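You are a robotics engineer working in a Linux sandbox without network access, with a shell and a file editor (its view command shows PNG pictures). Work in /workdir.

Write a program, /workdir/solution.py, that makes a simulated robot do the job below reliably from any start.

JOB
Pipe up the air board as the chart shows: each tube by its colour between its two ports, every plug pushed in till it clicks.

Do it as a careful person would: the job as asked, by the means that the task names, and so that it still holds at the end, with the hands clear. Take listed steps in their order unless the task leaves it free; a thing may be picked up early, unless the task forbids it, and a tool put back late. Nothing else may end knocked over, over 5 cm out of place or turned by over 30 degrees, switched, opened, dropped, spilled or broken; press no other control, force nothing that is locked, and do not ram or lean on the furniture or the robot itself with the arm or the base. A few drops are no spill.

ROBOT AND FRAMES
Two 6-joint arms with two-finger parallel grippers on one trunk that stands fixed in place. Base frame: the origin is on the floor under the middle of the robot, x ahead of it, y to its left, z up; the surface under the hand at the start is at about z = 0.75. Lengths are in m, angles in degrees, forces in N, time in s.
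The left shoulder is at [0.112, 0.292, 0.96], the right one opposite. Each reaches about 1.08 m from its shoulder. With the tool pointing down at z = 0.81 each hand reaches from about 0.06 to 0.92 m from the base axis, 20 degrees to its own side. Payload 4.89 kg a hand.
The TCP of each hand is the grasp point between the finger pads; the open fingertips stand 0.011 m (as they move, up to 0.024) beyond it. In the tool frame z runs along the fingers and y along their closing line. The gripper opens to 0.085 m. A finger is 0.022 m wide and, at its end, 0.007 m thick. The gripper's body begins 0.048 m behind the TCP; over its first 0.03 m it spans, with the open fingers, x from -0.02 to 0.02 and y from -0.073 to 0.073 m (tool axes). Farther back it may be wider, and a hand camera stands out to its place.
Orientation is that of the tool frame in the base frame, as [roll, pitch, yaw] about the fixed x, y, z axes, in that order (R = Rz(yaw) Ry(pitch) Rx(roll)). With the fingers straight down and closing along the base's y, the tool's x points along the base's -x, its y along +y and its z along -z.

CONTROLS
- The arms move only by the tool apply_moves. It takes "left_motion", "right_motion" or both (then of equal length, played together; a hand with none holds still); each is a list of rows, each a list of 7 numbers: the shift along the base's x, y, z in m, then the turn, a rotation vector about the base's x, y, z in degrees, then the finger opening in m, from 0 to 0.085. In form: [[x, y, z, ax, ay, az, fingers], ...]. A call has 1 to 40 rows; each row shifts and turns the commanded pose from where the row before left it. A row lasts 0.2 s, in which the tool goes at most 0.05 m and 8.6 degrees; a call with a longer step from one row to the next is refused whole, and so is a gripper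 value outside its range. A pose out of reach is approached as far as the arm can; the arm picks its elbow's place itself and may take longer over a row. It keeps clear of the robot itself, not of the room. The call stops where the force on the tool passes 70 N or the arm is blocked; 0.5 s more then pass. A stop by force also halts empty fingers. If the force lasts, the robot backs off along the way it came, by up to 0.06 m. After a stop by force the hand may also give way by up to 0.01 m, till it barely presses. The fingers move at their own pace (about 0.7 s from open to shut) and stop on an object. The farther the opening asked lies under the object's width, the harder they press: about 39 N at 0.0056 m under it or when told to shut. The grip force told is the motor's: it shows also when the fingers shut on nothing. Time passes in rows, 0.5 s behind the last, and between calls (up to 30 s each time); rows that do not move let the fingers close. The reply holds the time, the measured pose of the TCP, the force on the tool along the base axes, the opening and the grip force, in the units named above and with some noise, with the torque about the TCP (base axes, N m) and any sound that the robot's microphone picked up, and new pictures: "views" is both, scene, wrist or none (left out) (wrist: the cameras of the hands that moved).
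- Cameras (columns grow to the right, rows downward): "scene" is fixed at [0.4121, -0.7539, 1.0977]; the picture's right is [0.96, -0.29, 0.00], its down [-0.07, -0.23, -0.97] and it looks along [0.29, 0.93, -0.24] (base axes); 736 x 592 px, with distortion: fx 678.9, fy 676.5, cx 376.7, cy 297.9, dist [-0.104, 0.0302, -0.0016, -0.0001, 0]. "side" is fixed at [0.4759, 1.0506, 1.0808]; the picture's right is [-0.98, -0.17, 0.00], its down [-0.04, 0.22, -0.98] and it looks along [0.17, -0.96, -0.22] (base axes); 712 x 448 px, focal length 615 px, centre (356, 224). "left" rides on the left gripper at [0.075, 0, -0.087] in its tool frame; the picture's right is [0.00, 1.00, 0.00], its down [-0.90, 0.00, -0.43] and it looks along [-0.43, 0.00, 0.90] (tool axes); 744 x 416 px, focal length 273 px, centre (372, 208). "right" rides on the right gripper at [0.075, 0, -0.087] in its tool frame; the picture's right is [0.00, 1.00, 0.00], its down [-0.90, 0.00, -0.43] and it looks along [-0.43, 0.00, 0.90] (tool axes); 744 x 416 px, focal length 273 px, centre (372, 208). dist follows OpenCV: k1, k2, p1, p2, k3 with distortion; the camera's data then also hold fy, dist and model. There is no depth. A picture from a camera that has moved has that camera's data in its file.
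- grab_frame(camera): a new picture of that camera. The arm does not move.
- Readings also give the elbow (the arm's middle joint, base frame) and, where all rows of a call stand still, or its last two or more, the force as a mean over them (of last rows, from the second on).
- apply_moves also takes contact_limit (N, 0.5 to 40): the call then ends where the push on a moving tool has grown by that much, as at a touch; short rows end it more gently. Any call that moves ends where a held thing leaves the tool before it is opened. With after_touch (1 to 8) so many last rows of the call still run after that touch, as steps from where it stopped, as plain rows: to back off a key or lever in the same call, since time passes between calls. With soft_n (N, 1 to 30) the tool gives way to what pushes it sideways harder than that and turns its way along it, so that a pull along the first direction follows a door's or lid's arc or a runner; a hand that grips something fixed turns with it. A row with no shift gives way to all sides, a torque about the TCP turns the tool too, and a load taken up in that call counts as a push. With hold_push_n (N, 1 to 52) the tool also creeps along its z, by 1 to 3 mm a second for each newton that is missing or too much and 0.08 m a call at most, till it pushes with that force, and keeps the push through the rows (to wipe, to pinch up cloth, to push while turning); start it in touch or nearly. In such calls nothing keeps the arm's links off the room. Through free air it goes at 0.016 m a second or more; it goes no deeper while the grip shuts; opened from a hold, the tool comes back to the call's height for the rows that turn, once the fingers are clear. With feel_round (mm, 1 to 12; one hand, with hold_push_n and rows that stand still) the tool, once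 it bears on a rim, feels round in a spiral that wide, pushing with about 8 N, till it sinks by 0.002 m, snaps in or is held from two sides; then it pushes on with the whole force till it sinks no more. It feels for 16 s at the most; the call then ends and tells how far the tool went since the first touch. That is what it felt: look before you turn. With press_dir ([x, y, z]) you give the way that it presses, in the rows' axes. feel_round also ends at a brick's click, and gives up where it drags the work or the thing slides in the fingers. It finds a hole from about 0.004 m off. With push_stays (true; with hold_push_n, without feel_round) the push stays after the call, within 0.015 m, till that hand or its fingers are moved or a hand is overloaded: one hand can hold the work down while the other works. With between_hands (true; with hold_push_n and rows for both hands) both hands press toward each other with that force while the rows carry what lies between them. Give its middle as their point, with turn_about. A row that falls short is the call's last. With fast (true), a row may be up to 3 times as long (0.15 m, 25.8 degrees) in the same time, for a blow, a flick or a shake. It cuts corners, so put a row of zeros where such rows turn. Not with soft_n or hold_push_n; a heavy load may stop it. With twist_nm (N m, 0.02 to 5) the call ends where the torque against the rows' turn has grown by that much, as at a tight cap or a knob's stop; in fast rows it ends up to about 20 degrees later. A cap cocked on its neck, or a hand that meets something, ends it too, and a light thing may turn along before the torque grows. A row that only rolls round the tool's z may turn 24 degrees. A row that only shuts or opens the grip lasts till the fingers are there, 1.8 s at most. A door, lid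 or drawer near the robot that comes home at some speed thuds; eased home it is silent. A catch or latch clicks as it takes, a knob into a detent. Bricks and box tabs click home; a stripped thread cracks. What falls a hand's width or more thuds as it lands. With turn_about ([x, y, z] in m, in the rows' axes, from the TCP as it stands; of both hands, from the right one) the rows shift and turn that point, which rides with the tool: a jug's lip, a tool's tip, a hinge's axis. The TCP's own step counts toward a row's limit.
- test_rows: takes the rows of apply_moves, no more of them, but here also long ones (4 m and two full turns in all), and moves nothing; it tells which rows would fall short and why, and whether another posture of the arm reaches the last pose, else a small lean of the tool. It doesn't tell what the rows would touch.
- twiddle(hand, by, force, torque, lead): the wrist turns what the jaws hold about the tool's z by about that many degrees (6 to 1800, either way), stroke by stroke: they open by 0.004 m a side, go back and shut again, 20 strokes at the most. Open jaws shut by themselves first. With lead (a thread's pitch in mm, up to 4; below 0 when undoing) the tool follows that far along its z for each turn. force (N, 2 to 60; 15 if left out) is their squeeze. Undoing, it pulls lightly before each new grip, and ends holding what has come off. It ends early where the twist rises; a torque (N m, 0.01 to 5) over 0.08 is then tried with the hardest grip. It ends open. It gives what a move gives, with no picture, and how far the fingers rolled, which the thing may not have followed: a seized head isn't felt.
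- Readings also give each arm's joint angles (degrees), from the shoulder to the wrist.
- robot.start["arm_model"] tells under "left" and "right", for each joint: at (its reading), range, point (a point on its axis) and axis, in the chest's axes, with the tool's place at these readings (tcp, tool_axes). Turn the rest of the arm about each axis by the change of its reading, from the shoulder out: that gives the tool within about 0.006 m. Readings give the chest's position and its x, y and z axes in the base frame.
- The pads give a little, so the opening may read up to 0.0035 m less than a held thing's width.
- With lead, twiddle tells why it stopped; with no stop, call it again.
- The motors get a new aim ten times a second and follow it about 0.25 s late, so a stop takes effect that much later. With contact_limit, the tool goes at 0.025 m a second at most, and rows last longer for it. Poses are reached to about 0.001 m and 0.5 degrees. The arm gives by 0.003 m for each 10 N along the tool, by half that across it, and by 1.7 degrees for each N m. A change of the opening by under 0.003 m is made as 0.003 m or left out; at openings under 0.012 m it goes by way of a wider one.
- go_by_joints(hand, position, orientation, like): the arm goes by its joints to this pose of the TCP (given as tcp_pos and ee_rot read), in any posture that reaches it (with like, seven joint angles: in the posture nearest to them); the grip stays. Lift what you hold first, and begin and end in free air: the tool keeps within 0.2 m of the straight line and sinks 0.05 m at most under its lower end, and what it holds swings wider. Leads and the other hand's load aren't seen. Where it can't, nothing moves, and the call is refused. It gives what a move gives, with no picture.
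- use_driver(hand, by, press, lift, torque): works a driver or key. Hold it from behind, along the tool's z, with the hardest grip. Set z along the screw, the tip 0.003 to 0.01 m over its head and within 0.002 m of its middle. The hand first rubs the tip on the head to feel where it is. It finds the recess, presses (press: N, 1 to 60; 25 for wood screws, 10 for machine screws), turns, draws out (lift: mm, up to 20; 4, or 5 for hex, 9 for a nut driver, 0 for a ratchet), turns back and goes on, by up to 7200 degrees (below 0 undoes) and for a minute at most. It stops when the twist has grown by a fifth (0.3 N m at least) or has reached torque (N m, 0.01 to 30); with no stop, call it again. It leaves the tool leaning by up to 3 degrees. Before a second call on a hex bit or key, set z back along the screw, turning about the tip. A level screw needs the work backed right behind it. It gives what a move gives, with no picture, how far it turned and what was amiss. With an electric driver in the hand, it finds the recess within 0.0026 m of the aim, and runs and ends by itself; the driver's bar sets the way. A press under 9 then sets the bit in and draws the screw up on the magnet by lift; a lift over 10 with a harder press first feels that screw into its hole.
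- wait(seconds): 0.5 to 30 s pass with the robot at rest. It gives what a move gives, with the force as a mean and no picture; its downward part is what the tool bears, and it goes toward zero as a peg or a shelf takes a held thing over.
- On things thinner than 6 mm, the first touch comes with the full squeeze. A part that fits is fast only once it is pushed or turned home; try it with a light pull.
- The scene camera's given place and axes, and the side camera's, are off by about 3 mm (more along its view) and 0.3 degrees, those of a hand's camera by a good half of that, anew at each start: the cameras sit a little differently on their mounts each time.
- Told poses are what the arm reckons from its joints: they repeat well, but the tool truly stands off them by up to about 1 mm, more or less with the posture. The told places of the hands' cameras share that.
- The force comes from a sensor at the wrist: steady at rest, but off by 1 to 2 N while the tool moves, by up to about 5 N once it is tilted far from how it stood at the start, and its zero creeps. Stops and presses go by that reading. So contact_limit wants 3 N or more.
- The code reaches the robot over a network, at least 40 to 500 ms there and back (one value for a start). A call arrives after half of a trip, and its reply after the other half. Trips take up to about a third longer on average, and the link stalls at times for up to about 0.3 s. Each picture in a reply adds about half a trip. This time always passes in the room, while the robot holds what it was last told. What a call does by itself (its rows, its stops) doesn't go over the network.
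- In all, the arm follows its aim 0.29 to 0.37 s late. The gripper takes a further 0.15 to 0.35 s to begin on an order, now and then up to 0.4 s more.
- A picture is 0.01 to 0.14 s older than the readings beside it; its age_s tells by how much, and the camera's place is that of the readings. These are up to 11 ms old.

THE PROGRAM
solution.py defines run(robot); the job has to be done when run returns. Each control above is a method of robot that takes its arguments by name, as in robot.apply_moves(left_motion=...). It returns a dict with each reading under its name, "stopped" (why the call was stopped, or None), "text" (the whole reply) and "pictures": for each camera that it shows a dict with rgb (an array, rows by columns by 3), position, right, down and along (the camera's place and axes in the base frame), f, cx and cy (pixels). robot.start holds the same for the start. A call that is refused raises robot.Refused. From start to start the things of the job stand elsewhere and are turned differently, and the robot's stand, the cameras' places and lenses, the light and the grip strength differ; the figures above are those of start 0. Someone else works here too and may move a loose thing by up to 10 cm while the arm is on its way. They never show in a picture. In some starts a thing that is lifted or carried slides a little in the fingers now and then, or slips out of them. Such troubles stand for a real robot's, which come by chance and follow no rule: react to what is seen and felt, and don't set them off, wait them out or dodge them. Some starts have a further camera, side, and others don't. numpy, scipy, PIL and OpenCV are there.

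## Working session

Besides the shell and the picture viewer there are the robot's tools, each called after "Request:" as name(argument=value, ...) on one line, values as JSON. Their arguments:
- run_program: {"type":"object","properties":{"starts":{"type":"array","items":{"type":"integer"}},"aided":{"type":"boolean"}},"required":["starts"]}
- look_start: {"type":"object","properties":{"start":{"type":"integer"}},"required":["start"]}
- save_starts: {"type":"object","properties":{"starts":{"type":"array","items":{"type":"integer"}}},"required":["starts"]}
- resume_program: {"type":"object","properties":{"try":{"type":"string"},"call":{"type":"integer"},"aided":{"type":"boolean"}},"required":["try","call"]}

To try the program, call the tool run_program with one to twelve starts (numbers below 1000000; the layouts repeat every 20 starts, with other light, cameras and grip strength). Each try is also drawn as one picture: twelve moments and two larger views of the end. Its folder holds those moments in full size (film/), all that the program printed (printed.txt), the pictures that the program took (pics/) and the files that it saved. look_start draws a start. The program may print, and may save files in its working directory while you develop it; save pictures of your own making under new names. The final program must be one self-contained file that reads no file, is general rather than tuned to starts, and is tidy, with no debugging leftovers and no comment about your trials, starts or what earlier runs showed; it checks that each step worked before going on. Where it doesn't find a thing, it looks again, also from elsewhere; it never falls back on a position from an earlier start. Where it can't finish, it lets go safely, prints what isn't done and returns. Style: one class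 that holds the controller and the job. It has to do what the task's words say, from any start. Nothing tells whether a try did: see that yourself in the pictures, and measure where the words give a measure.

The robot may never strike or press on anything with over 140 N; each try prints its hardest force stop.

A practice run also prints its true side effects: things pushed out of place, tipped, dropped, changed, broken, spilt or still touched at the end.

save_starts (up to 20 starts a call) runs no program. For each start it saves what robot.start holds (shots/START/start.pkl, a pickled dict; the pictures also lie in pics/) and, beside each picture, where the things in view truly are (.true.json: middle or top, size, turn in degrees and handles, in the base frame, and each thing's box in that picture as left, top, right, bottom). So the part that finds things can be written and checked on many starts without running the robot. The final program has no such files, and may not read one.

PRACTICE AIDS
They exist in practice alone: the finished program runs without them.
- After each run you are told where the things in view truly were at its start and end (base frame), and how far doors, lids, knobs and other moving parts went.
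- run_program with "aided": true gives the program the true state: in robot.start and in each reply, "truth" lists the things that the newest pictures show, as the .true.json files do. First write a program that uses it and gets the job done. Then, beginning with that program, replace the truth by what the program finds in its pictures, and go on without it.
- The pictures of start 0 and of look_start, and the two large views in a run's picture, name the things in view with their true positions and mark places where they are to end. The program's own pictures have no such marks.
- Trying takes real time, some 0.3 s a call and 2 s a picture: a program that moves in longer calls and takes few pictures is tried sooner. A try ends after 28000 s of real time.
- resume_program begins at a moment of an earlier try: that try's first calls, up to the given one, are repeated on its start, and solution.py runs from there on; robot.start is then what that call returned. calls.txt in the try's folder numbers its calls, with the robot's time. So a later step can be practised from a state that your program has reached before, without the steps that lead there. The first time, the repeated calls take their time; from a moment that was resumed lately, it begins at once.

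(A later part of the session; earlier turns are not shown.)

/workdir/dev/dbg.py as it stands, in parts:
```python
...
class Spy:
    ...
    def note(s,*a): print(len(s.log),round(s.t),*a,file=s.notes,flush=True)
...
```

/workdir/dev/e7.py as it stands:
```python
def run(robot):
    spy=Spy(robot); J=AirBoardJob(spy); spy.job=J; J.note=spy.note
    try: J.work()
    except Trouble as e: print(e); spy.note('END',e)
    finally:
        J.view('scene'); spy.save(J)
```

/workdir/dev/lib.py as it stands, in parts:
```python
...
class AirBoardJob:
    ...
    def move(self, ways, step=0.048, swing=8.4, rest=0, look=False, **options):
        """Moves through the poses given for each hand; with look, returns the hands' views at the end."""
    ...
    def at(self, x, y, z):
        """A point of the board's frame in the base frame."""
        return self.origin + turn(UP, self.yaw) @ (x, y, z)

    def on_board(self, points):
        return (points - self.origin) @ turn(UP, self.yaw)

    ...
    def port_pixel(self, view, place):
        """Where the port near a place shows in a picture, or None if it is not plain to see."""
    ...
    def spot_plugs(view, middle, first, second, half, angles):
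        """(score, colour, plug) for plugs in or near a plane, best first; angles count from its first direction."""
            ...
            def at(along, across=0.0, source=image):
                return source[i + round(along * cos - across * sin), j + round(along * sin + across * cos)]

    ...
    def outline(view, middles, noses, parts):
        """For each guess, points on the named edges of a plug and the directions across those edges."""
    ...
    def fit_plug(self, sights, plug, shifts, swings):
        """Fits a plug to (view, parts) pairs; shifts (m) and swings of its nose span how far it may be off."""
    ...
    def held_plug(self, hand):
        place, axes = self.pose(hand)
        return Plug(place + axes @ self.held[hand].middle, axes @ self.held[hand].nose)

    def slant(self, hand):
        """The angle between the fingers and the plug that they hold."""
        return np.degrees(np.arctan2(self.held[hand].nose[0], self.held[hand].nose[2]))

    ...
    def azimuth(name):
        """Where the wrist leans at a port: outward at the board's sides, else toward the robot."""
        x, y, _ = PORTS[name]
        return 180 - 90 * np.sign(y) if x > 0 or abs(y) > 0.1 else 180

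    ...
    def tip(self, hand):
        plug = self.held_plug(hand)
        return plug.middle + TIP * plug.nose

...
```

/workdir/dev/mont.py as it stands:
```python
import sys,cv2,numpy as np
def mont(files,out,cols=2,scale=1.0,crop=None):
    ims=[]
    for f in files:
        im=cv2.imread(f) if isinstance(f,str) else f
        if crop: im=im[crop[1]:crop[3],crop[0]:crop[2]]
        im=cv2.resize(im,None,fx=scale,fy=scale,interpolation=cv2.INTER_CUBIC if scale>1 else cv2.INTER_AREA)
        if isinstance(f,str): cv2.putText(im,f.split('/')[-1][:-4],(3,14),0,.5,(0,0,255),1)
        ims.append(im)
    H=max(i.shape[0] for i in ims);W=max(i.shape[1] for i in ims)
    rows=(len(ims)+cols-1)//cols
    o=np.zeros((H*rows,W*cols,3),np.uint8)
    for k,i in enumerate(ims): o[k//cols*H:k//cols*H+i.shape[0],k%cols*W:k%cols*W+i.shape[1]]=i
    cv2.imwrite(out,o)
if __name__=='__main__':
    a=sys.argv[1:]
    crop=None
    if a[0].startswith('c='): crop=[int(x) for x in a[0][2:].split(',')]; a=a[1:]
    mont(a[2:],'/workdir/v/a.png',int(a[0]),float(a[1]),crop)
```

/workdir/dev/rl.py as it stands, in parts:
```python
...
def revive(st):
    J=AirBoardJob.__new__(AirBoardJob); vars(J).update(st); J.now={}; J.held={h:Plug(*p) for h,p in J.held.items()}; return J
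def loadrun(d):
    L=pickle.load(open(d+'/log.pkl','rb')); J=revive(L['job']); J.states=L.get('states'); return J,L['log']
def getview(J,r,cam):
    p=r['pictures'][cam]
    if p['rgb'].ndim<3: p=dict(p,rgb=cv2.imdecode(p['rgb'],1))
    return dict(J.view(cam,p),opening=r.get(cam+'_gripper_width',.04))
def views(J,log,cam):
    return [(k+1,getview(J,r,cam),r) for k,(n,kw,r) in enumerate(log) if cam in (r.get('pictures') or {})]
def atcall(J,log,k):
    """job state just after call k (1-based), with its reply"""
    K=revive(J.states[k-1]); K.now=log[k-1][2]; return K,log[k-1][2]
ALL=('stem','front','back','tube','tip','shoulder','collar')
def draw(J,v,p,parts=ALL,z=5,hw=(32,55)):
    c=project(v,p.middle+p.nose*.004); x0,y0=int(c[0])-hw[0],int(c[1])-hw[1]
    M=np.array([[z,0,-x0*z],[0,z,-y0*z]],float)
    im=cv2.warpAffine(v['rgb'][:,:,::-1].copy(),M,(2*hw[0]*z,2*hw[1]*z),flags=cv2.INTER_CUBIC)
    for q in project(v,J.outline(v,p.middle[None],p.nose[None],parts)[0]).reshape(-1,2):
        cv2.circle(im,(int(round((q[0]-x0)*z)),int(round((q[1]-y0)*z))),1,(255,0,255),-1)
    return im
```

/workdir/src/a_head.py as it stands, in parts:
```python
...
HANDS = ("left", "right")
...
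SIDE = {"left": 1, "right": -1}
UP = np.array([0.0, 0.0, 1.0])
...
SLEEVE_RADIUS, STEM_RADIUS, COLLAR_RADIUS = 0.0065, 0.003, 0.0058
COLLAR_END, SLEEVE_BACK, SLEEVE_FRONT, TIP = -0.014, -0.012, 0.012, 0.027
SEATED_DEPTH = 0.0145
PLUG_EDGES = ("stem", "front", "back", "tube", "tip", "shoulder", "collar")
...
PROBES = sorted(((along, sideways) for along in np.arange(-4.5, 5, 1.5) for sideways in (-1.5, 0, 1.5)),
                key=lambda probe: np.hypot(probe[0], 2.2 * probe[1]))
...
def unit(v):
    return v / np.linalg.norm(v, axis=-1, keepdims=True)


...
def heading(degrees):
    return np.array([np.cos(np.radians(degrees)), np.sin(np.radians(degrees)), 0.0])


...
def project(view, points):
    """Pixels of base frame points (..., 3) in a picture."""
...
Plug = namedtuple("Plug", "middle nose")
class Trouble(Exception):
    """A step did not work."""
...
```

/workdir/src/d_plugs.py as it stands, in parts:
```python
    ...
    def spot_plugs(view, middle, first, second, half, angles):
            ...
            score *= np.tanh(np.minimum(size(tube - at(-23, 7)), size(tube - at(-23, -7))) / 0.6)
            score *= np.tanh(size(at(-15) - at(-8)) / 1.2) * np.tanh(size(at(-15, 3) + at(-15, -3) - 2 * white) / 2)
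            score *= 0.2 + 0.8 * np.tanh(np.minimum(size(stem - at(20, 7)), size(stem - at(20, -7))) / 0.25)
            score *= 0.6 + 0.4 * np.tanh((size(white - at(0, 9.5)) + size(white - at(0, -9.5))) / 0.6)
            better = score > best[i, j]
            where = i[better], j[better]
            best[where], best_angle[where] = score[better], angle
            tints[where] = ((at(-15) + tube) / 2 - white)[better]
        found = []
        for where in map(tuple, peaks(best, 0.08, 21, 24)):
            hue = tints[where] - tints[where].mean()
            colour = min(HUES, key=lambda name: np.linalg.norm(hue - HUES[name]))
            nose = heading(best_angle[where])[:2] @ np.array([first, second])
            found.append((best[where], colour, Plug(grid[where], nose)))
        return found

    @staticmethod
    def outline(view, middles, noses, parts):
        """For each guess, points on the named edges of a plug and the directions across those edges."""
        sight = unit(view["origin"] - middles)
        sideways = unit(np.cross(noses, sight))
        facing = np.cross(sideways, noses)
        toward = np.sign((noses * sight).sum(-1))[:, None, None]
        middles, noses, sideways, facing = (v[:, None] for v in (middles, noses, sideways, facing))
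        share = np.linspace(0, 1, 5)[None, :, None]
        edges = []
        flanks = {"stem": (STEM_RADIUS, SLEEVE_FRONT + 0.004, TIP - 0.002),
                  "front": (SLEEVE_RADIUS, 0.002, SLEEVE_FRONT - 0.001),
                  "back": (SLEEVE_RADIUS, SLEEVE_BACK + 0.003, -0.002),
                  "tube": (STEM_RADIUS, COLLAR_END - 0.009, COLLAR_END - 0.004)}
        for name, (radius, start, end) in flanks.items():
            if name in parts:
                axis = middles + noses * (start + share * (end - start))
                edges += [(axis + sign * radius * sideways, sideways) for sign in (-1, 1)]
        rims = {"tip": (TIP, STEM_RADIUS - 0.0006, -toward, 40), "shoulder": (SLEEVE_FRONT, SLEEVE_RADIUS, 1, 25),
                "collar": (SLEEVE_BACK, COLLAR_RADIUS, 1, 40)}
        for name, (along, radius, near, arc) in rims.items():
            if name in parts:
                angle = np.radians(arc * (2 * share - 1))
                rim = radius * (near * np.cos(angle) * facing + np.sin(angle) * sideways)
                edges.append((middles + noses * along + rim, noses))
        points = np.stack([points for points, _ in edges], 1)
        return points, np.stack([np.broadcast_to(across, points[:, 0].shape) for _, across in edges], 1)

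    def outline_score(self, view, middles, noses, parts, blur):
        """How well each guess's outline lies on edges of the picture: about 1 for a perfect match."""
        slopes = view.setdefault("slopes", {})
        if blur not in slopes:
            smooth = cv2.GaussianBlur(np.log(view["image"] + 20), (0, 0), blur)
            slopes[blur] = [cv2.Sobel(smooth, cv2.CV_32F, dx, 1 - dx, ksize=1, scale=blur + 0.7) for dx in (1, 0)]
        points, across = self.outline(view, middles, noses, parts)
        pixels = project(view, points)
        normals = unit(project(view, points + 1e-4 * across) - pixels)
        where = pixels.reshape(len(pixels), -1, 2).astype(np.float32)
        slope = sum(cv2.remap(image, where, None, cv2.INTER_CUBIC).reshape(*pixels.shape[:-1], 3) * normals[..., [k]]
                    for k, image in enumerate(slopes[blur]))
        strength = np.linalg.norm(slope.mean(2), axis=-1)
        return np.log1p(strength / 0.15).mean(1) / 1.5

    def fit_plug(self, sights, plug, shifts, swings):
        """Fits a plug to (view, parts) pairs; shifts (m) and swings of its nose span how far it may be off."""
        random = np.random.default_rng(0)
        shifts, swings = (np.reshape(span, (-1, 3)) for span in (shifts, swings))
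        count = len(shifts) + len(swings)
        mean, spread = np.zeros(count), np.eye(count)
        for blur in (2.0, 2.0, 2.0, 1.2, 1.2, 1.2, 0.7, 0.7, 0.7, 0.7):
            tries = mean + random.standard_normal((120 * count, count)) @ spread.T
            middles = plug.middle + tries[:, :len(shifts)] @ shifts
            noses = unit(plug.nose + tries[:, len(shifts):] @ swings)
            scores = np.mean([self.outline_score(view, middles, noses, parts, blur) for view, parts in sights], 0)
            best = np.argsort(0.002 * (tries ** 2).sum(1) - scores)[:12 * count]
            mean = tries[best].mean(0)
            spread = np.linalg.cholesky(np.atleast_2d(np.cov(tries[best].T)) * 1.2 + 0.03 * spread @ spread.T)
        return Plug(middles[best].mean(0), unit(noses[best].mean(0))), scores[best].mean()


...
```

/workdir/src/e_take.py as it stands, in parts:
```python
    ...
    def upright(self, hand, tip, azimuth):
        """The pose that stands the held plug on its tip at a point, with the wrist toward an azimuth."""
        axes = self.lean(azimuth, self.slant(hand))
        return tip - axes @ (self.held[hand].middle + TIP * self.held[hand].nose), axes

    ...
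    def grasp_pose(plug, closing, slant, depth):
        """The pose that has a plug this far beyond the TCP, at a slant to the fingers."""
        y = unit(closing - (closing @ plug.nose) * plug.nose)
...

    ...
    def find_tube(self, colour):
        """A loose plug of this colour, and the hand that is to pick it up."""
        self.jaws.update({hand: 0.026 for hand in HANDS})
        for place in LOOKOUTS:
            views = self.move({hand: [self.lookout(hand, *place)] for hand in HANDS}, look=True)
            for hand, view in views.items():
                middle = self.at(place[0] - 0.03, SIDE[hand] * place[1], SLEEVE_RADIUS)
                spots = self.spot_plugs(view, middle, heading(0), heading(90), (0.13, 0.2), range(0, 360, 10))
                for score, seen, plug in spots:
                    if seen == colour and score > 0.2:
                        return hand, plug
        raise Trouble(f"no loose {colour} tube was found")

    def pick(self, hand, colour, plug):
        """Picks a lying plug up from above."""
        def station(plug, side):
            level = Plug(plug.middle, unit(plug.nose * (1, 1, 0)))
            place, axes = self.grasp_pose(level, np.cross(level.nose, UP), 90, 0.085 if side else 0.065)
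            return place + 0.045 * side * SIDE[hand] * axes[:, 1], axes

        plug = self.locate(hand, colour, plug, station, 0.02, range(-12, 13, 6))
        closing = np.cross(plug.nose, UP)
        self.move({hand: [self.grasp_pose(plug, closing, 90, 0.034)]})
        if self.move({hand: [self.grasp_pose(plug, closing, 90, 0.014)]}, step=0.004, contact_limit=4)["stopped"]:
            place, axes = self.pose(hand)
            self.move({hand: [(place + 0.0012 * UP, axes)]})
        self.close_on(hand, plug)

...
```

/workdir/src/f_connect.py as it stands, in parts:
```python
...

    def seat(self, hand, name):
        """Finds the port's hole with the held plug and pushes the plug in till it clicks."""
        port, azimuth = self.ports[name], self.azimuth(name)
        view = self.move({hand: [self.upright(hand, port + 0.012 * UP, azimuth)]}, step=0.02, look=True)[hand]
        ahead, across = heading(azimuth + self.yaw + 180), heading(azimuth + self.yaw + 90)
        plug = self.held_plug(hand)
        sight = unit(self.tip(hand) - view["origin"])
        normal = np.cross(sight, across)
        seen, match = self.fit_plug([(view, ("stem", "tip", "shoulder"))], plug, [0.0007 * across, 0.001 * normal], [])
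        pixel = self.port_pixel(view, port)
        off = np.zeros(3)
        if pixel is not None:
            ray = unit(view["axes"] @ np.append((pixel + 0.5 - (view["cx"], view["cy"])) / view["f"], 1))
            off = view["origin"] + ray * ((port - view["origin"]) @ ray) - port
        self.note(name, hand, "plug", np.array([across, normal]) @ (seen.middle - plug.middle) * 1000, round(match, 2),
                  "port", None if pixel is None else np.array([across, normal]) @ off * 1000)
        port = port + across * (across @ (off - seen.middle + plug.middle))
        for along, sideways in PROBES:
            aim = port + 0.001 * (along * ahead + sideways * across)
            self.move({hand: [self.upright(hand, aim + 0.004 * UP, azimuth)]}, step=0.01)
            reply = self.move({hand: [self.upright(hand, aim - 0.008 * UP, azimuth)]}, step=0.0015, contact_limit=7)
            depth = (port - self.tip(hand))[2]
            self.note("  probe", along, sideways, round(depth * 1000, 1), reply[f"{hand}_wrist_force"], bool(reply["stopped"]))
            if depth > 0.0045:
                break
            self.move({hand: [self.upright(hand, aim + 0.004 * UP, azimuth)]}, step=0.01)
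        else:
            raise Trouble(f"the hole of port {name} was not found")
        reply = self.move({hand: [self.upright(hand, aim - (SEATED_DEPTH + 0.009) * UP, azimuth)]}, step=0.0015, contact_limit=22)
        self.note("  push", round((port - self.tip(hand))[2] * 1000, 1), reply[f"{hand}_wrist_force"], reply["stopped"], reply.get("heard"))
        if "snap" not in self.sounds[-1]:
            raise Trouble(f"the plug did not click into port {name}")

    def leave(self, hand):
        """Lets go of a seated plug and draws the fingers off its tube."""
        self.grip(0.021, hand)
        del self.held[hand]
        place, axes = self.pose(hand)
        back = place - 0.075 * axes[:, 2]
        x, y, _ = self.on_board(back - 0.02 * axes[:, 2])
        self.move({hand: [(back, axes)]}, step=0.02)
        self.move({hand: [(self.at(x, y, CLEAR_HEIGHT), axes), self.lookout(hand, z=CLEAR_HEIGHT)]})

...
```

Request:
run_program(starts=[1,0,5], aided=true)

```text
start 1: the program ran to its end; ended at 111 s after 54 calls; force stops 0; side effects: air board is still touched; picture: runs/008_start1/film.png
truly, at the start (base frame, m): red air tube middle [0.625, 0.213, 0.763]; red tube plug middle [0.479, 0.213, 0.765], turned -90.0 degrees; red tube plug middle [0.771, 0.213, 0.765], turned -90.0 degrees; yellow air tube middle [0.625, -0.273, 0.763]; yellow tube plug middle [0.479, -0.273, 0.765], turned -90.0 degrees; yellow tube plug middle [0.771, -0.273, 0.765], turned -90.0 degrees; blue air tube middle [0.625, -0.193, 0.763]; blue tube plug middle [0.479, -0.193, 0.765], turned -90.0 degrees; blue tube plug middle [0.771, -0.193, 0.765], turned -90.0 degrees; blue air tube middle [0.625, 0.293, 0.763]; blue tube plug middle [0.479,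 0.293, 0.765], turned -90.0 degrees; blue tube plug middle [0.771, 0.293, 0.765], turned -90.0 degrees; blue air tube middle [0.625, 0.333, 0.763]; blue tube plug middle [0.479, 0.333, 0.765], turned -90.0 degrees; blue tube plug middle [0.771, 0.333, 0.765], turned -90.0 degrees; black air tube middle [0.625, -0.233, 0.763]
truly, at the end (base frame, m): red air tube middle [0.625, 0.213, 0.763]; red tube plug middle [0.479, 0.213, 0.765], turned -90.0 degrees; red tube plug middle [0.77, 0.213, 0.765], turned -90.0 degrees; yellow air tube middle [0.625, -0.273, 0.763]; yellow tube plug middle [0.479, -0.273, 0.765], turned -90.0 degrees; yellow tube plug middle [0.77, -0.273, 0.765], turned -90.0 degrees; blue air tube middle [0.625, -0.193, 0.763]; blue tube plug middle [0.479, -0.193, 0.765], turned -90.0 degrees; blue tube plug middle [0.77, -0.193, 0.765], turned -90.0 degrees; blue air tube middle [0.625, 0.293, 0.763]; blue tube plug middle [0.479, 0.293, 0.765], turned -90.0 degrees; blue tube plug middle [0.77, 0.293, 0.765], turned -90.0 degrees; blue air tube middle [0.625, 0.333, 0.763]; blue tube plug middle [0.479, 0.333, 0.765], turned -90.0 degrees; blue tube plug middle [0.77, 0.333, 0.765], turned -90.0 degrees; black air tube middle [0.625, -0.233, 0.763]
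the left hand fell short of its aim

start 0: the program ran to its end; ended at 106 s after 48 calls; force stops 1, the hardest at 70 N; side effects: air board is still touched; picture: runs/008_start0/film.png
truly, at the start (base frame, m): red air tube middle [0.725, 0.313, 0.763]; red tube plug middle [0.579, 0.313, 0.765], turned -90.0 degrees; red tube plug middle [0.871, 0.313, 0.765], turned -90.0 degrees; yellow air tube middle [0.725, -0.173, 0.763]; yellow tube plug middle [0.579, -0.173, 0.765], turned -90.0 degrees; yellow tube plug middle [0.871, -0.173, 0.765], turned -90.0 degrees; blue air tube middle [0.725, -0.093, 0.763]; blue tube plug middle [0.579, -0.093, 0.765], turned -90.0 degrees; blue tube plug middle [0.871, -0.093, 0.765], turned -90.0 degrees; blue air tube middle [0.725, 0.393, 0.763]; blue tube plug middle [0.579, 0.393, 0.765], turned -90.0 degrees; blue tube plug middle [0.871, 0.393, 0.765], turned -90.0 degrees; blue air tube middle [0.725, 0.433, 0.763]; blue tube plug middle [0.579, 0.433, 0.765], turned -90.0 degrees; blue tube plug middle [0.871, 0.433, 0.765], turned -90.0 degrees; black air tube middle [0.725, -0.133, 0.763]
truly, at the end (base frame, m): red air tube middle [0.725, 0.313, 0.763]; red tube plug middle [0.58, 0.313, 0.765], turned -90.0 degrees; red tube plug middle [0.871, 0.313, 0.765], turned -90.0 degrees; yellow air tube middle [0.725, -0.173, 0.763]; yellow tube plug middle [0.58, -0.173, 0.765], turned -90.0 degrees; yellow tube plug middle [0.871, -0.173, 0.765], turned -90.0 degrees; blue air tube middle [0.725, -0.093, 0.763]; blue tube plug middle [0.58, -0.093, 0.765], turned -90.0 degrees; blue tube plug middle [0.871, -0.093, 0.765], turned -90.0 degrees; blue air tube middle [0.725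, 0.393, 0.763]; blue tube plug middle [0.58, 0.393, 0.765], turned -90.0 degrees; blue tube plug middle [0.871, 0.393, 0.765], turned -90.0 degrees; blue air tube middle [0.725, 0.433, 0.763]; blue tube plug middle [0.58, 0.433, 0.765], turned -90.0 degrees; blue tube plug middle [0.871, 0.433, 0.765], turned -90.0 degrees; black air tube middle [0.725, -0.133, 0.763]
a move was stopped: stopped in row 4 (left hand): the force on the tool passed its limit at 70 N (the readings are from after the stop); the commanded pose is now the measured one

start 5: the program ran to its end; ended at 124 s after 62 calls; force stops 0; side effects: air board is still touched; picture: runs/008_start5/film.png
truly, at the start (base frame, m): red air tube middle [0.625, 0.113, 0.763]; red tube plug middle [0.479, 0.113, 0.765], turned -90.0 degrees; red tube plug middle [0.771, 0.113, 0.765], turned -90.0 degrees; yellow air tube middle [0.625, -0.373, 0.763]; yellow tube plug middle [0.479, -0.373, 0.765], turned -90.0 degrees; yellow tube plug middle [0.771, -0.373, 0.765], turned -90.0 degrees; blue air tube middle [0.625, -0.293, 0.763]; blue tube plug middle [0.479, -0.293, 0.765], turned -90.0 degrees; blue tube plug middle [0.771, -0.293, 0.765], turned -90.0 degrees; blue air tube middle [0.625, 0.193, 0.763]; blue tube plug middle [0.479, 0.193, 0.765], turned -90.0 degrees; blue tube plug middle [0.771, 0.193, 0.765], turned -90.0 degrees; blue air tube middle [0.625, 0.233, 0.763]; blue tube plug middle [0.479, 0.233, 0.765], turned -90.0 degrees; blue tube plug middle [0.771, 0.233, 0.765], turned -90.0 degrees; black air tube middle [0.625, -0.333, 0.763]
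truly, at the end (base frame, m): red air tube middle [0.625, 0.113, 0.763]; red tube plug middle [0.479, 0.113, 0.765], turned -90.0 degrees; red tube plug middle [0.77, 0.113, 0.765], turned -90.0 degrees; yellow air tube middle [0.625, -0.373, 0.763]; yellow tube plug middle [0.479, -0.373, 0.765], turned -90.0 degrees; yellow tube plug middle [0.77, -0.373, 0.765], turned -90.0 degrees; blue air tube middle [0.625, -0.293, 0.763]; blue tube plug middle [0.479, -0.293, 0.765], turned -90.0 degrees; blue tube plug middle [0.77, -0.293, 0.765], turned -90.0 degrees; blue air tube middle [0.625, 0.193, 0.763]; blue tube plug middle [0.479, 0.193, 0.765], turned -90.0 degrees; blue tube plug middle [0.77, 0.193, 0.765], turned -90.0 degrees; blue air tube middle [0.625, 0.233, 0.763]; blue tube plug middle [0.479, 0.233, 0.765], turned -90.0 degrees; blue tube plug middle [0.77, 0.233, 0.765], turned -90.0 degrees; black air tube middle [0.625, -0.333, 0.763]
the left hand fell short of its aim
```

```bash
cd /workdir; for s in 1 0 5; do echo "-- $s"; cat runs/008_start$s/notes.txt | cut -c1-190; done; python3 dev/mont.py 3 0.7 runs/008_start{1,0,5}/pics/*[1-9]_scene.png; ls runs/008_start1/film
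```

```text
-- 1
3 9 == black ['4', 'D']
29 65 D left plug [ 0.93 -0.16] 1.04 port [ 0.12 -0.51]
31 69   probe 0.0 0 4.5 [-1.0, 3.3, 7.3] False
32 72   push 13.8 [-5.7, 4.1, 22.2] None snap
37 82 4 right plug [-0.92  0.66] 1.22 port [ 0.35 -0.47]
39 86   probe 0.0 0 4.2 [2.5, -0.9, 5.2] False
42 90   probe -1.5 0 -0.0 [0.3, -0.5, 0.3] True
45 94   probe 1.5 0 4.7 [-0.1, 0.4, 0.2] True
46 98   push 14.0 [-3.9, -0.5, 17.7] None snap
49 104 == black ['6', 'E']
53 111 END the left hand fell short of its aim
-- 0
3 10 == black ['4', 'D']
29 68 D left plug [ 1.07 -0.59] 0.89 port [-0.05 -0.64]
31 72   probe 0.0 0 6.7 [0.4, 0.8, 4.1] False
32 75   push 14.1 [-3.6, 1.2, 19.4] None snap
37 85 4 right plug [0.02 0.13] 1.46 port [-0.2  -0.25]
39 89   probe 0.0 0 5.3 [-1.8, -3.8, 6.9] False
40 92   push 14.9 [-3.3, -6.3, 16.0] None snap
43 98 == black ['6', 'E']
47 106 STOPPED stopped in row 4 (left hand): the force on the tool passed its limit at 70 N (the readings are from after the stop); the commanded pose is now the measured one
47 106 END a move was stopped: stopped in row 4 (left hand): the force on the tool passed its limit at 70 N (the readings are from after the stop); the commanded pose is now the measured one
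-- 5
3 8 == black ['4', 'D']
30 65 D left plug [ 0.04 -0.4 ] 1.21 port [-0.3   0.65]
32 68   probe 0.0 0 -0.1 [0.8, -1.0, 1.7] True
35 72   probe -1.5 0 0.0 [0.8, -1.0, 0.9] True
38 76   probe 1.5 0 6.0 [0.7, -1.8, -2.9] True
39 79   push 14.1 [-2.4, -4.0, 16.0] None snap
44 88 4 right plug [0.08 0.73] 1.22 port [0.03 0.09]
46 92   probe 0.0 0 6.4 [-0.2, -2.0, -2.5] True
47 95   push 13.6 [-4.1, -6.0, 17.5] None snap
50 101 == black ['6', 'E']
61 124 END the left hand fell short of its aim
00_0s.png
01_11s.png
02_22s.png
03_28s.png
04_41s.png
05_56s.png
06_69s.png
07_79s.png
08_91s.png
09_98s.png
10_110s.png
11_111s.png
```

View /workdir/v/a.png

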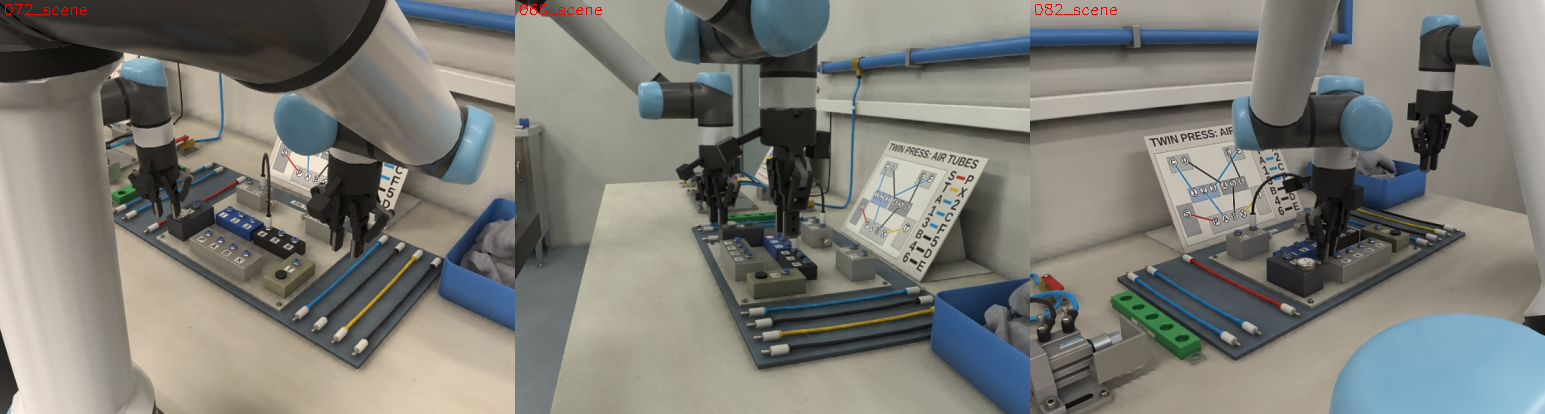

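```bash
cd /workdir && cat > dev/t9.py <<'EOF'
from rl import *
ims=[]
for st,k in ((1,50),(0,44),(5,51)):
    J,log=loadrun(f'runs/008_start{st}')
    K,r=atcall(J,log,k)
    for h in HANDS:
        v=getview(K,r,h); mid=K.at(-.14,SIDE[h]*.26,.0065)
        out=[]
        for sc,c,p in K.spot_plugs(v,mid,heading(0),heading(90),(.13,.2),range(0,360,10))[:7]:
            ac=np.cross(p.nose,UP)
            q,m=K.fit_plug([(v,ALL)],p,[.001*ac,.001*p.nose],.06*ac)
            out.append((round(float(sc),2),round(float(m),2),c,K.on_board(q.middle)[:2].round(3).tolist()))
            if h=='left' and c=='black' and len(ims)<6: ims.append(draw(K,v,q,z=3,hw=(40,40)))
        print(st,h,out)
    if st==1: cv2.imwrite('v/b.png',getview(K,r,'left')['rgb'][:,:,::-1])
mont(ims,'v/a.png',6)
EOF
python3 dev/t9.py
```

```text
1 left [(0.86, 1.38, 'red', [-0.14, 0.203]), (0.74, 1.35, 'blue', [-0.14, 0.283]), (0.69, 1.36, 'blue', [-0.14, 0.323]), (0.56, 0.51, 'black', [-0.144, 0.151]), (0.52, 0.77, 'black', [-0.108, 0.102]), (0.51, 0.68, 'black', [-0.134, 0.343]), (0.49, 0.91, 'black', [-0.095, 0.09])]
1 right [(0.84, 1.41, 'black', [-0.14, -0.323]), (0.8, 1.4, 'black', [-0.14, -0.243]), (0.77, 1.39, 'yellow', [-0.14, -0.283]), (0.71, 1.36, 'blue', [-0.14, -0.203]), (0.34, 0.79, 'black', [-0.038, -0.102]), (0.25, 0.5, 'yellow', [-0.044, -0.302]), (0.24, 0.36, 'black', [-0.054, -0.079])]
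0 left [(0.83, 1.31, 'red', [-0.139, 0.203]), (0.72, 1.34, 'blue', [-0.14, 0.283]), (0.71, 1.31, 'blue', [-0.139, 0.323]), (0.5, 0.5, 'black', [-0.143, 0.15]), (0.49, 0.8, 'black', [-0.095, 0.089]), (0.49, 0.91, 'black', [-0.095, 0.116]), (0.46, 0.76, 'black', [-0.11, 0.107])]
0 right [(0.86, 1.38, 'black', [-0.14, -0.243]), (0.8, 1.36, 'yellow', [-0.14, -0.283]), (0.78, 1.42, 'black', [-0.14, -0.323]), (0.75, 1.38, 'blue', [-0.14, -0.203]), (0.26, 0.63, 'black', [-0.112, -0.142]), (0.25, 0.53, 'black', [-0.117, -0.305]), (0.24, 0.74, 'black', [-0.042, -0.102])]
5 left [(0.86, 1.35, 'red', [-0.139, 0.202]), (0.73, 1.29, 'blue', [-0.139, 0.322]), (0.71, 1.29, 'blue', [-0.139, 0.282]), (0.58, 1.1, 'black', [-0.096, 0.088]), (0.57, 0.97, 'black', [-0.089, 0.103]), (0.52, 0.63, 'black', [-0.13, 0.343]), (0.48, 0.53, 'black', [-0.143, 0.149])]
5 right [(0.85, 1.41, 'black', [-0.14, -0.323]), (0.84, 1.41, 'black', [-0.14, -0.243]), (0.78, 1.37, 'yellow', [-0.14, -0.283]), (0.72, 1.36, 'blue', [-0.14, -0.203]), (0.3, 0.68, 'black', [-0.037, -0.099]), (0.29, 0.43, 'black', [-0.091, -0.136]), (0.29, 0.76, 'black', [-0.043, -0.235])]
```

View /workdir/v/a.png

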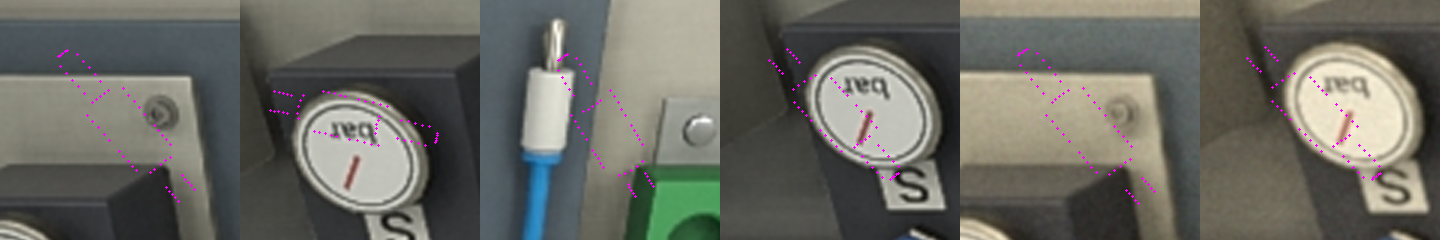

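```bash
cd /workdir && cat > dev/t10.py <<'EOF'
from rl import *
ims=[]
for st,k,h,n in ((1,29,'left','D'),(1,37,'right','4'),(0,29,'left','D'),(0,37,'right','4'),(5,30,'left','D'),(5,44,'right','4')):
    J,log=loadrun(f'runs/008_start{st}')
    K,r=atcall(J,log,k); v=getview(K,r,h); p=K.held_plug(h)
    q=Plug(p.middle+p.nose*.012,p.nose)
    c=project(v,K.tip(h)); z=6; x0,y0=int(c[0])-21,int(c[1])-35
    im=cv2.warpAffine(v['rgb'][:,:,::-1].copy(),np.array([[z,0,-x0*z],[0,z,-y0*z]],float),(42*z,110*z),flags=cv2.INTER_CUBIC)
    pts=list(project(v,K.outline(v,p.middle[None],p.nose[None],ALL)[0]).reshape(-1,2))+[project(v,K.ports[n]+.0056*heading(a)) for a in range(0,360,30)]
    for w in pts: cv2.circle(im,(int(round((w[0]-x0)*z)),int(round((w[1]-y0)*z))),1,(255,0,255),-1)
    ims.append(im); print(st,h,K.mount[h][:3]*1000,np.degrees(K.mount[h][3:]),K.held[h].middle*1000,K.slant(h))
mont(ims,'v/a.png',6,.9)
EOF
python3 dev/t10.py
```

```text
1 left [-1.5961 -1.4457 -0.2437] [ 0.164  -0.1162 -0.1313] [-0.1289 -0.     16.8333] 30.137662449293806
1 right [-0.4716  1.1065 -0.5496] [0.0452 0.0495 0.0589] [ 0.5167 -0.     17.1365] 29.878914900628576
0 left [-0.0076  1.2896  0.9346] [-0.1044  0.0291 -0.1387] [-0.6928  0.     16.1139] 30.21997550500468
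0 right [1.6674 0.0518 2.5188] [ 0.0673  0.1301 -0.0831] [ 0.9299  0.     16.0552] 29.76792048916543
5 left [ 0.5986 -0.7722 -0.8984] [ 0.0335 -0.0106  0.063 ] [-0.9537 -0.     15.6232] 30.15717776554827
5 right [-0.803  -0.3858  1.6276] [ 0.0145 -0.0087  0.008 ] [-0.1525  0.     16.483 ] 29.9749029770674
```

View /workdir/v/a.png

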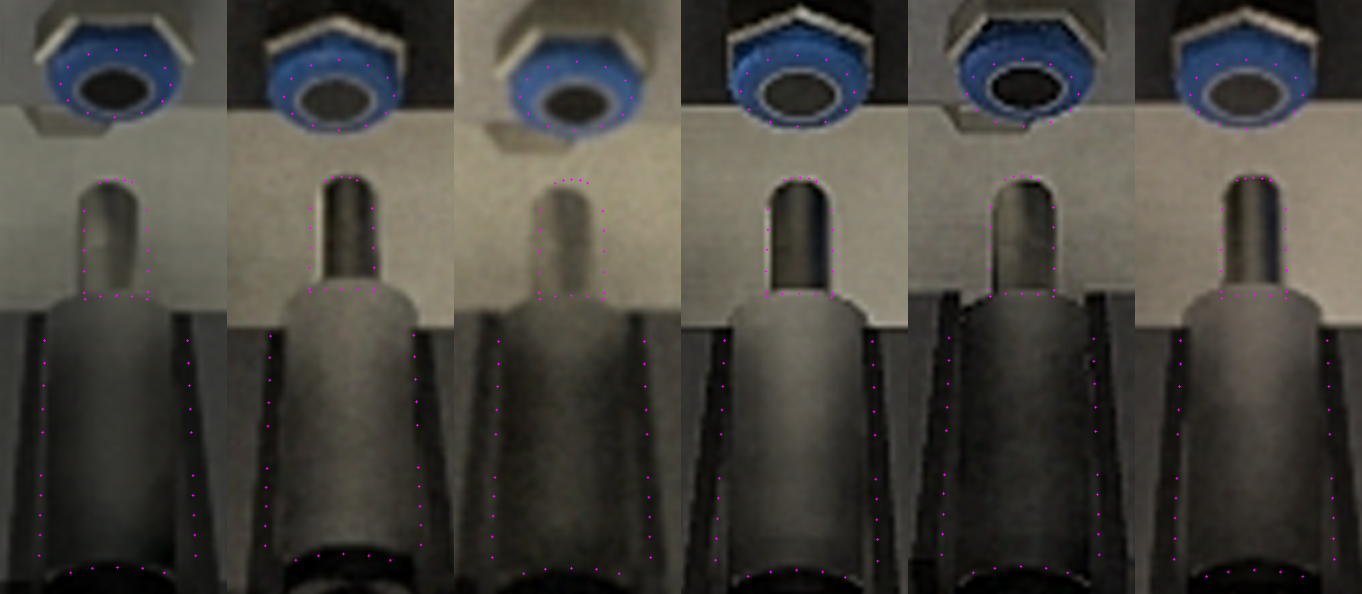

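```bash
cd /workdir && cat > dev/t11.py <<'EOF'
from rl import *
import lib
res=[]
def profile(K,v,p):
    pts,ac=K.outline(v,p.middle[None],p.nose[None],ALL)
    px=project(v,pts)[0]; nm=(project(v,pts+1e-4*ac)[0]-px)*10  # px per mm
    ts=np.arange(-1.5,1.51,.05); out=[]
    im=cv2.GaussianBlur(v['image'],(0,0),.5)
    for e in range(len(px)):
        w=(px[e][None]+ts[:,None,None]*nm[e][None]).astype(np.float32)
        prof=cv2.remap(im,w,None,cv2.INTER_CUBIC).mean(1)
        g=np.linalg.norm(np.gradient(cv2.GaussianBlur(prof,(1,0),0,sigmaY=3),axis=0),axis=1)
        out.append(ts[g.argmax()])
    return out
for st in (1,0,5):
    J,log=loadrun(f'runs/008_start{st}')
    for k in range(2,len(log)):
        a,b=J.states[k-1]['held'],J.states[k]['held']
        new=[h for h in b if h not in a]
        if not new: continue
        h=new[0]; K=revive(J.states[k]); K.now=log[k-1][2]; p=K.held_plug(h)
        vs=[getview(K,r,h) for n,kw,r in log[:k] if h in (r.get('pictures') or {})][-3:]
        p,m=K.fit_plug([(v,ALL) for v in vs],p,np.eye(3)*.0005,np.linalg.svd(p.nose[None])[2][1:]*.02)
        o=np.array([profile(K,v,p) for v in vs])
        w=[np.median((o[:,2*i+1]-o[:,2*i])/2) for i in range(4)]
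        print(st,k,h,'lying' if not a else 'hang',round(m,2),'dR stem,front,back,tube',np.round(w,2),'tip,sh,col',np.median(o[:,8:],0).round(2))
EOF
python3 dev/t11.py
```

```text
1 11 left lying 1.28 dR stem,front,back,tube [-1.05  0.05  0.03 -0.23] tip,sh,col [-1.25  0.5   0.8 ]
1 18 right hang 1.09 dR stem,front,back,tube [-0.1  -0.6  -0.13 -0.25] tip,sh,col [-0.2   0.6   0.35]
1 27 left hang 1.04 dR stem,front,back,tube [-0.08 -0.38 -0.33 -0.28] tip,sh,col [-0.5   0.4  -0.25]
0 11 left lying 1.22 dR stem,front,back,tube [-1.05  0.15  0.1  -0.45] tip,sh,col [-1.25  0.95  0.65]
0 18 right hang 1.11 dR stem,front,back,tube [-0.13 -0.13 -0.23 -0.18] tip,sh,col [-0.35  0.55  0.1 ]
0 27 left hang 0.99 dR stem,front,back,tube [-0.1  -0.1  -0.08 -0.4 ] tip,sh,col [-0.65  0.45  0.05]
5 11 left lying 1.37 dR stem,front,back,tube [-0.8   0.   -0.03 -0.43] tip,sh,col [-1.2   0.    0.15]
5 19 right hang 1.16 dR stem,front,back,tube [-0.1  -0.35 -0.28 -0.2 ] tip,sh,col [-0.45  0.4  -0.05]
5 28 left hang 1.14 dR stem,front,back,tube [-0.05 -0.23 -0.05 -0.15] tip,sh,col [-0.3  0.4 -0.1]
```

```bash
cd /workdir && cat > dev/t12.py <<'EOF'
from rl import *
import sys
for st,ks,h,n in ((1,range(29,33),'left','D'),(1,range(37,47),'right','4'),(0,range(29,33),'left','D'),(0,range(37,41),'right','4'),(5,range(30,40),'left','D'),(5,range(44,48),'right','4')):
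    J,log=loadrun(f'runs/008_start{st}')
    az=J.azimuth(n); B=np.array([heading(az+180),heading(az+90),UP])
    print(st,n)
    for k in ks:
        K,r=atcall(J,log,k); A=revive(J.states[k]); p,R=A.aim[h]; pl=K.held[h]
        t=K.tip(h); ta=p+R@(pl.middle+TIP*pl.nose)
        print('  ',k,'tip',(B@(t-K.ports[n])*1000).round(1),'aim',(B@(ta-K.ports[n])*1000).round(1),'nose',np.degrees(B@K.held_plug(h).nose)[:2].round(1),'F',(B@r[h+'_wrist_force']).round(1))
EOF
python3 dev/t12.py
```

```text
1 D
   29 tip [ 0.7 -0.  12.7] aim [ 0. -0. 12.] nose [0.2 0.3] F [-0.4  0.   2. ]
   30 tip [ 0.7 -0.2  4.5] aim [ 0.  -0.8  4. ] nose [0.2 0.3] F [-0.1 -0.2  1.3]
   31 tip [-0.3 -0.7 -4.5] aim [ 0.  -0.8 -8. ] nose [0.1 0.3] F [-3.3  1.   7.3]
   32 tip [ -0.3  -0.7 -13.8] aim [  0.   -0.8 -23.5] nose [0.5 0.1] F [-4.1  5.7 22.2]
1 4
   37 tip [-0.6 -0.1 12.4] aim [-0. -0. 12.] nose [-0.3 -0.3] F [-0.4  0.3 -0.2]
   38 tip [-0.5  1.2  5.1] aim [-0.   1.3  4. ] nose [-0.3 -0.3] F [ 0.1  1.3 -1. ]
   39 tip [ 0.9  1.  -4.2] aim [-0.   1.3 -8. ] nose [ 0.2 -0.3] F [2.5 0.9 5.2]
   40 tip [-0.5  1.   4.9] aim [-0.   1.3  4. ] nose [-0.3 -0.3] F [-0.6  1.1 -0.1]
   41 tip [-2.   1.2  5.3] aim [-1.5  1.3  4. ] nose [-0.3 -0.3] F [ 0.   1.4 -0.6]
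   42 tip [-1.9  0.9  0. ] aim [-1.9  0.9  0. ] nose [-0.3 -0.3] F [0.3 0.5 0.3]
   43 tip [-2.   1.5  4. ] aim [-1.5  1.3  4. ] nose [0.  0.1] F [-0.5 -0.2 -1.2]
   44 tip [0.9 1.7 4.2] aim [1.5 1.3 4. ] nose [0.  0.1] F [ 0.1  0.5 -1.1]
   45 tip [ 1.1  1.2 -4.7] aim [ 1.1  1.2 -4.7] nose [ 0.1 -0. ] F [-0.1 -0.4  0.2]
   46 tip [  1.    1.2 -14. ] aim [  1.5   1.3 -23.5] nose [0.6 0. ] F [-3.9  0.5 17.7]
0 D
   29 tip [-0.7  0.4 12.2] aim [ 0. -0. 12.] nose [-0.  0.] F [-1.  -0.6  1. ]
   30 tip [-0.7 -0.6  4. ] aim [-0.  -1.1  4. ] nose [-0.  0.] F [-1.3 -1.   1.1]
   31 tip [-0.4 -1.  -6.7] aim [-0.  -1.1 -8. ] nose [ 0.1 -0. ] F [-0.8 -0.4  4.1]
   32 tip [ -0.1  -1.  -14.1] aim [ -0.   -1.1 -23.5] nose [ 0.4 -0.1] F [-1.2  3.6 19.4]
0 4
   37 tip [ 0.5 -0.4 11.7] aim [ 0.  0. 12.] nose [-0.2  0.1] F [0.9 0.8 0.4]
   38 tip [ 0.7 -1.3  3.9] aim [-0.  -0.2  4. ] nose [-0.1  0. ] F [0.1 0.5 1.2]
   39 tip [ 1.2 -0.5 -5.3] aim [-0.  -0.2 -8. ] nose [-0.1  0.3] F [-1.8  3.8  6.9]
   40 tip [  1.   -0.5 -14.9] aim [ -0.   -0.2 -23.5] nose [0.3 0.3] F [-3.3  6.3 16. ]
5 D
   30 tip [ 0.4  0.  11.3] aim [-0.  0. 12.] nose [0.2 0.2] F [ 0.6 -1.3 -0.1]
   31 tip [ 0.4 -0.2  3. ] aim [-0.  -0.3  4. ] nose [0.2 0.1] F [ 0.9 -0.7  0.4]
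   32 tip [ 0.1 -0.3  0.1] aim [ 0.1 -0.3  0.1] nose [0.2 0.2] F [ 1.  -0.8  1.7]
   33 tip [ 0.1 -0.2  3.8] aim [-0.  -0.3  4. ] nose [0.2 0.2] F [ 1.3 -1.3 -0.1]
   34 tip [-1.1 -0.4  3.7] aim [-1.5 -0.3  4. ] nose [0.2 0.1] F [ 1.  -0.8  0. ]
   35 tip [-1.5 -0.7 -0. ] aim [-1.5 -0.7 -0. ] nose [0.2 0.1] F [ 1.  -0.8  0.9]
   36 tip [-0.7 -0.1  3.9] aim [-1.5 -0.3  4. ] nose [-0.1 -0.3] F [ 1.6 -1.3  0.6]
   37 tip [2.1 0.2 3.8] aim [ 1.5 -0.3  4. ] nose [-0.2 -0.3] F [ 0.7 -1.2  0.5]
   38 tip [ 3.3 -0.3 -6. ] aim [ 3.3 -0.3 -6. ] nose [ 0.2 -0.3] F [ 1.8 -0.7 -2.9]
   39 tip [  3.   -0.3 -14.1] aim [  1.5  -0.3 -23.5] nose [ 0.4 -0.2] F [ 4.   2.4 16. ]
5 4
   44 tip [ 0.1 -0.6 11.5] aim [ 0.  0. 12.] nose [ 0.  -0.3] F [1.1 1.7 0.7]
   45 tip [ 0.1 -0.4  3.9] aim [-0. -0.  4.] nose [ 0.1 -0.3] F [0.7 1.9 0.7]
   46 tip [-0.3  0.  -6.4] aim [-0.3  0.  -6.4] nose [-0.1 -0.3] F [-0.2  2.  -2.5]
   47 tip [  0.    0.2 -13.6] aim [ -0.   -0.  -23.5] nose [0.5 0.1] F [-4.1  6.  17.5]
```

```bash
cd /workdir && python3 - <<'EOF'
d=open('src/d_plugs.py').read()
d=d.replace('def outline(view, middles, noses, parts):','def outline(view, middles, noses, girths, parts):')
d=d.replace('''        middles, noses, sideways, facing = (v[:, None] for v in (middles, noses, sideways, facing))''',
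'''        middles, noses, sideways, facing, girths = (v[:, None] for v in (middles, noses, sideways, facing, girths))''')
d=d.replace("sign * radius * sideways","sign * (radius + girths) * sideways")
d=d.replace("def outline_score(self, view, middles, noses, parts, blur):","def outline_score(self, view, guesses, parts, blur):")
d=d.replace("self.outline(view, middles, noses, parts)","self.outline(view, *guesses, parts)")
d=d.replace("count = len(shifts) + len(swings)\n","count = len(shifts) + len(swings) + 1\n")
d=d.replace('''            noses = unit(plug.nose + tries[:, len(shifts):] @ swings)
            scores = np.mean([self.outline_score(view, middles, noses, parts, blur) for view, parts in sights], 0)''',
'''            noses = unit(plug.nose + tries[:, len(shifts):-1] @ swings)
            girths = 0.0004 * np.tanh(tries[:, -1:]) - 0.0003
            scores = np.mean([self.outline_score(view, (middles, noses, girths), parts, blur) for view, parts in sights], 0)''')
open('src/d_plugs.py','w').write(d)
r=open('dev/rl.py').read()
r=r.replace("p.nose[None],parts)","p.nose[None],np.zeros((1,1)),parts)")
open('dev/rl.py','w').write(r)
e=open('src/e_take.py').read()
a=e.index("            for hand, view in views.items():"); b=e.index('        raise Trouble(f"no loose')
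e=e[:a]+'''            found = []
            for hand, view in views.items():
                middle = self.at(place[0] - 0.03, SIDE[hand] * place[1], SLEEVE_RADIUS)
                spots = self.spot_plugs(view, middle, heading(0), heading(90), (0.13, 0.2), range(0, 360, 10))
                for score, _, plug in [spot for spot in spots if spot[1] == colour][:4]:
                    across = np.cross(plug.nose, UP)
                    plug, match = self.fit_plug([(view, PLUG_EDGES)], plug, [0.001 * across, 0.001 * plug.nose], 0.06 * across)
                    found.append((score * match, hand, plug))
            best = max(found, key=lambda spot: spot[0], default=(0,))
            if best[0] > 0.7:
                return best[1:]
'''+e[b:]
e=e.replace('''        self.move({hand: [self.grasp_pose(plug, closing, 90, 0.034)]})
''','''        self.move({hand: [self.grasp_pose(plug, closing, 90, 0.04)]}, step=0.02)
''')
open('src/e_take.py','w').write(e)
f=open('src/f_connect.py').read()
a=f.index("    def seat("); b=f.index("    def leave(")
f=f[:a]+'''    def seat(self, hand, name):
        """Finds the port's hole with the held plug and pushes the plug in till it clicks."""
        port, azimuth = self.ports[name], self.azimuth(name)
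        ahead, across = heading(azimuth + self.yaw + 180), heading(azimuth + self.yaw + 90)
        B = np.array([ahead, across, UP]) * 1000
        for along, sideways in PROBES:
            view = self.move({hand: [self.upright(hand, port + 0.009 * UP, azimuth)]}, step=0.02, look=True)[hand]
            plug = self.held_plug(hand)
            sight = unit(self.tip(hand) - view["origin"])
            normal = np.cross(sight, across)
            seen, match = self.fit_plug([(view, ("stem", "tip", "shoulder"))], plug, [0.0007 * across, 0.001 * normal], [])
            pixel = self.port_pixel(view, port)
            off = np.zeros(3)
            if pixel is not None:
                ray = unit(view["axes"] @ np.append((pixel + 0.5 - (view["cx"], view["cy"])) / view["f"], 1))
                off = view["origin"] + ray * ((port - view["origin"]) @ ray) - port
            self.note(name, hand, "plug", np.array([across, normal]) @ (seen.middle - plug.middle) * 1000, round(match, 2),
                      "port", None if pixel is None else np.array([across, normal]) @ off * 1000)
            aim = port + across * (across @ (off - seen.middle + plug.middle)) + 0.001 * (along * ahead + sideways * across)
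            aim -= (self.tip(hand) - port) * (1, 1, 0)
            self.move({hand: [self.upright(hand, aim + 0.004 * UP, azimuth)]}, step=0.01)
            before = B @ (self.tip(hand) - port)
            reply = self.move({hand: [self.upright(hand, aim - 0.009 * UP, azimuth)]}, step=0.0015, contact_limit=8)
            depth = (port - self.tip(hand))[2]
            self.note("  probe", along, sideways, before.round(1), (B @ (self.tip(hand) - port)).round(1), bool(reply["stopped"]))
            if depth > 0.003:
                break
        else:
            raise Trouble(f"the hole of port {name} was not found")
        aim = self.tip(hand) * (1, 1, 0) + port * UP
        reply = self.move({hand: [self.upright(hand, aim - (SEATED_DEPTH + 0.01) * UP, azimuth)]}, step=0.0015, contact_limit=22)
        self.note("  push", (B @ (self.tip(hand) - port)).round(1), (B @ reply[f"{hand}_wrist_force"] / 1000).round(), bool(reply["stopped"]), reply.get("heard"))
        if "snap" not in self.sounds[-1]:
            raise Trouble(f"the plug did not click into port {name}")

'''+f[b:]
open('src/f_connect.py','w').write(f)
EOF
dev/build.sh dev/dbg.py dev/e7.py
```

```text
745 solution.py
```

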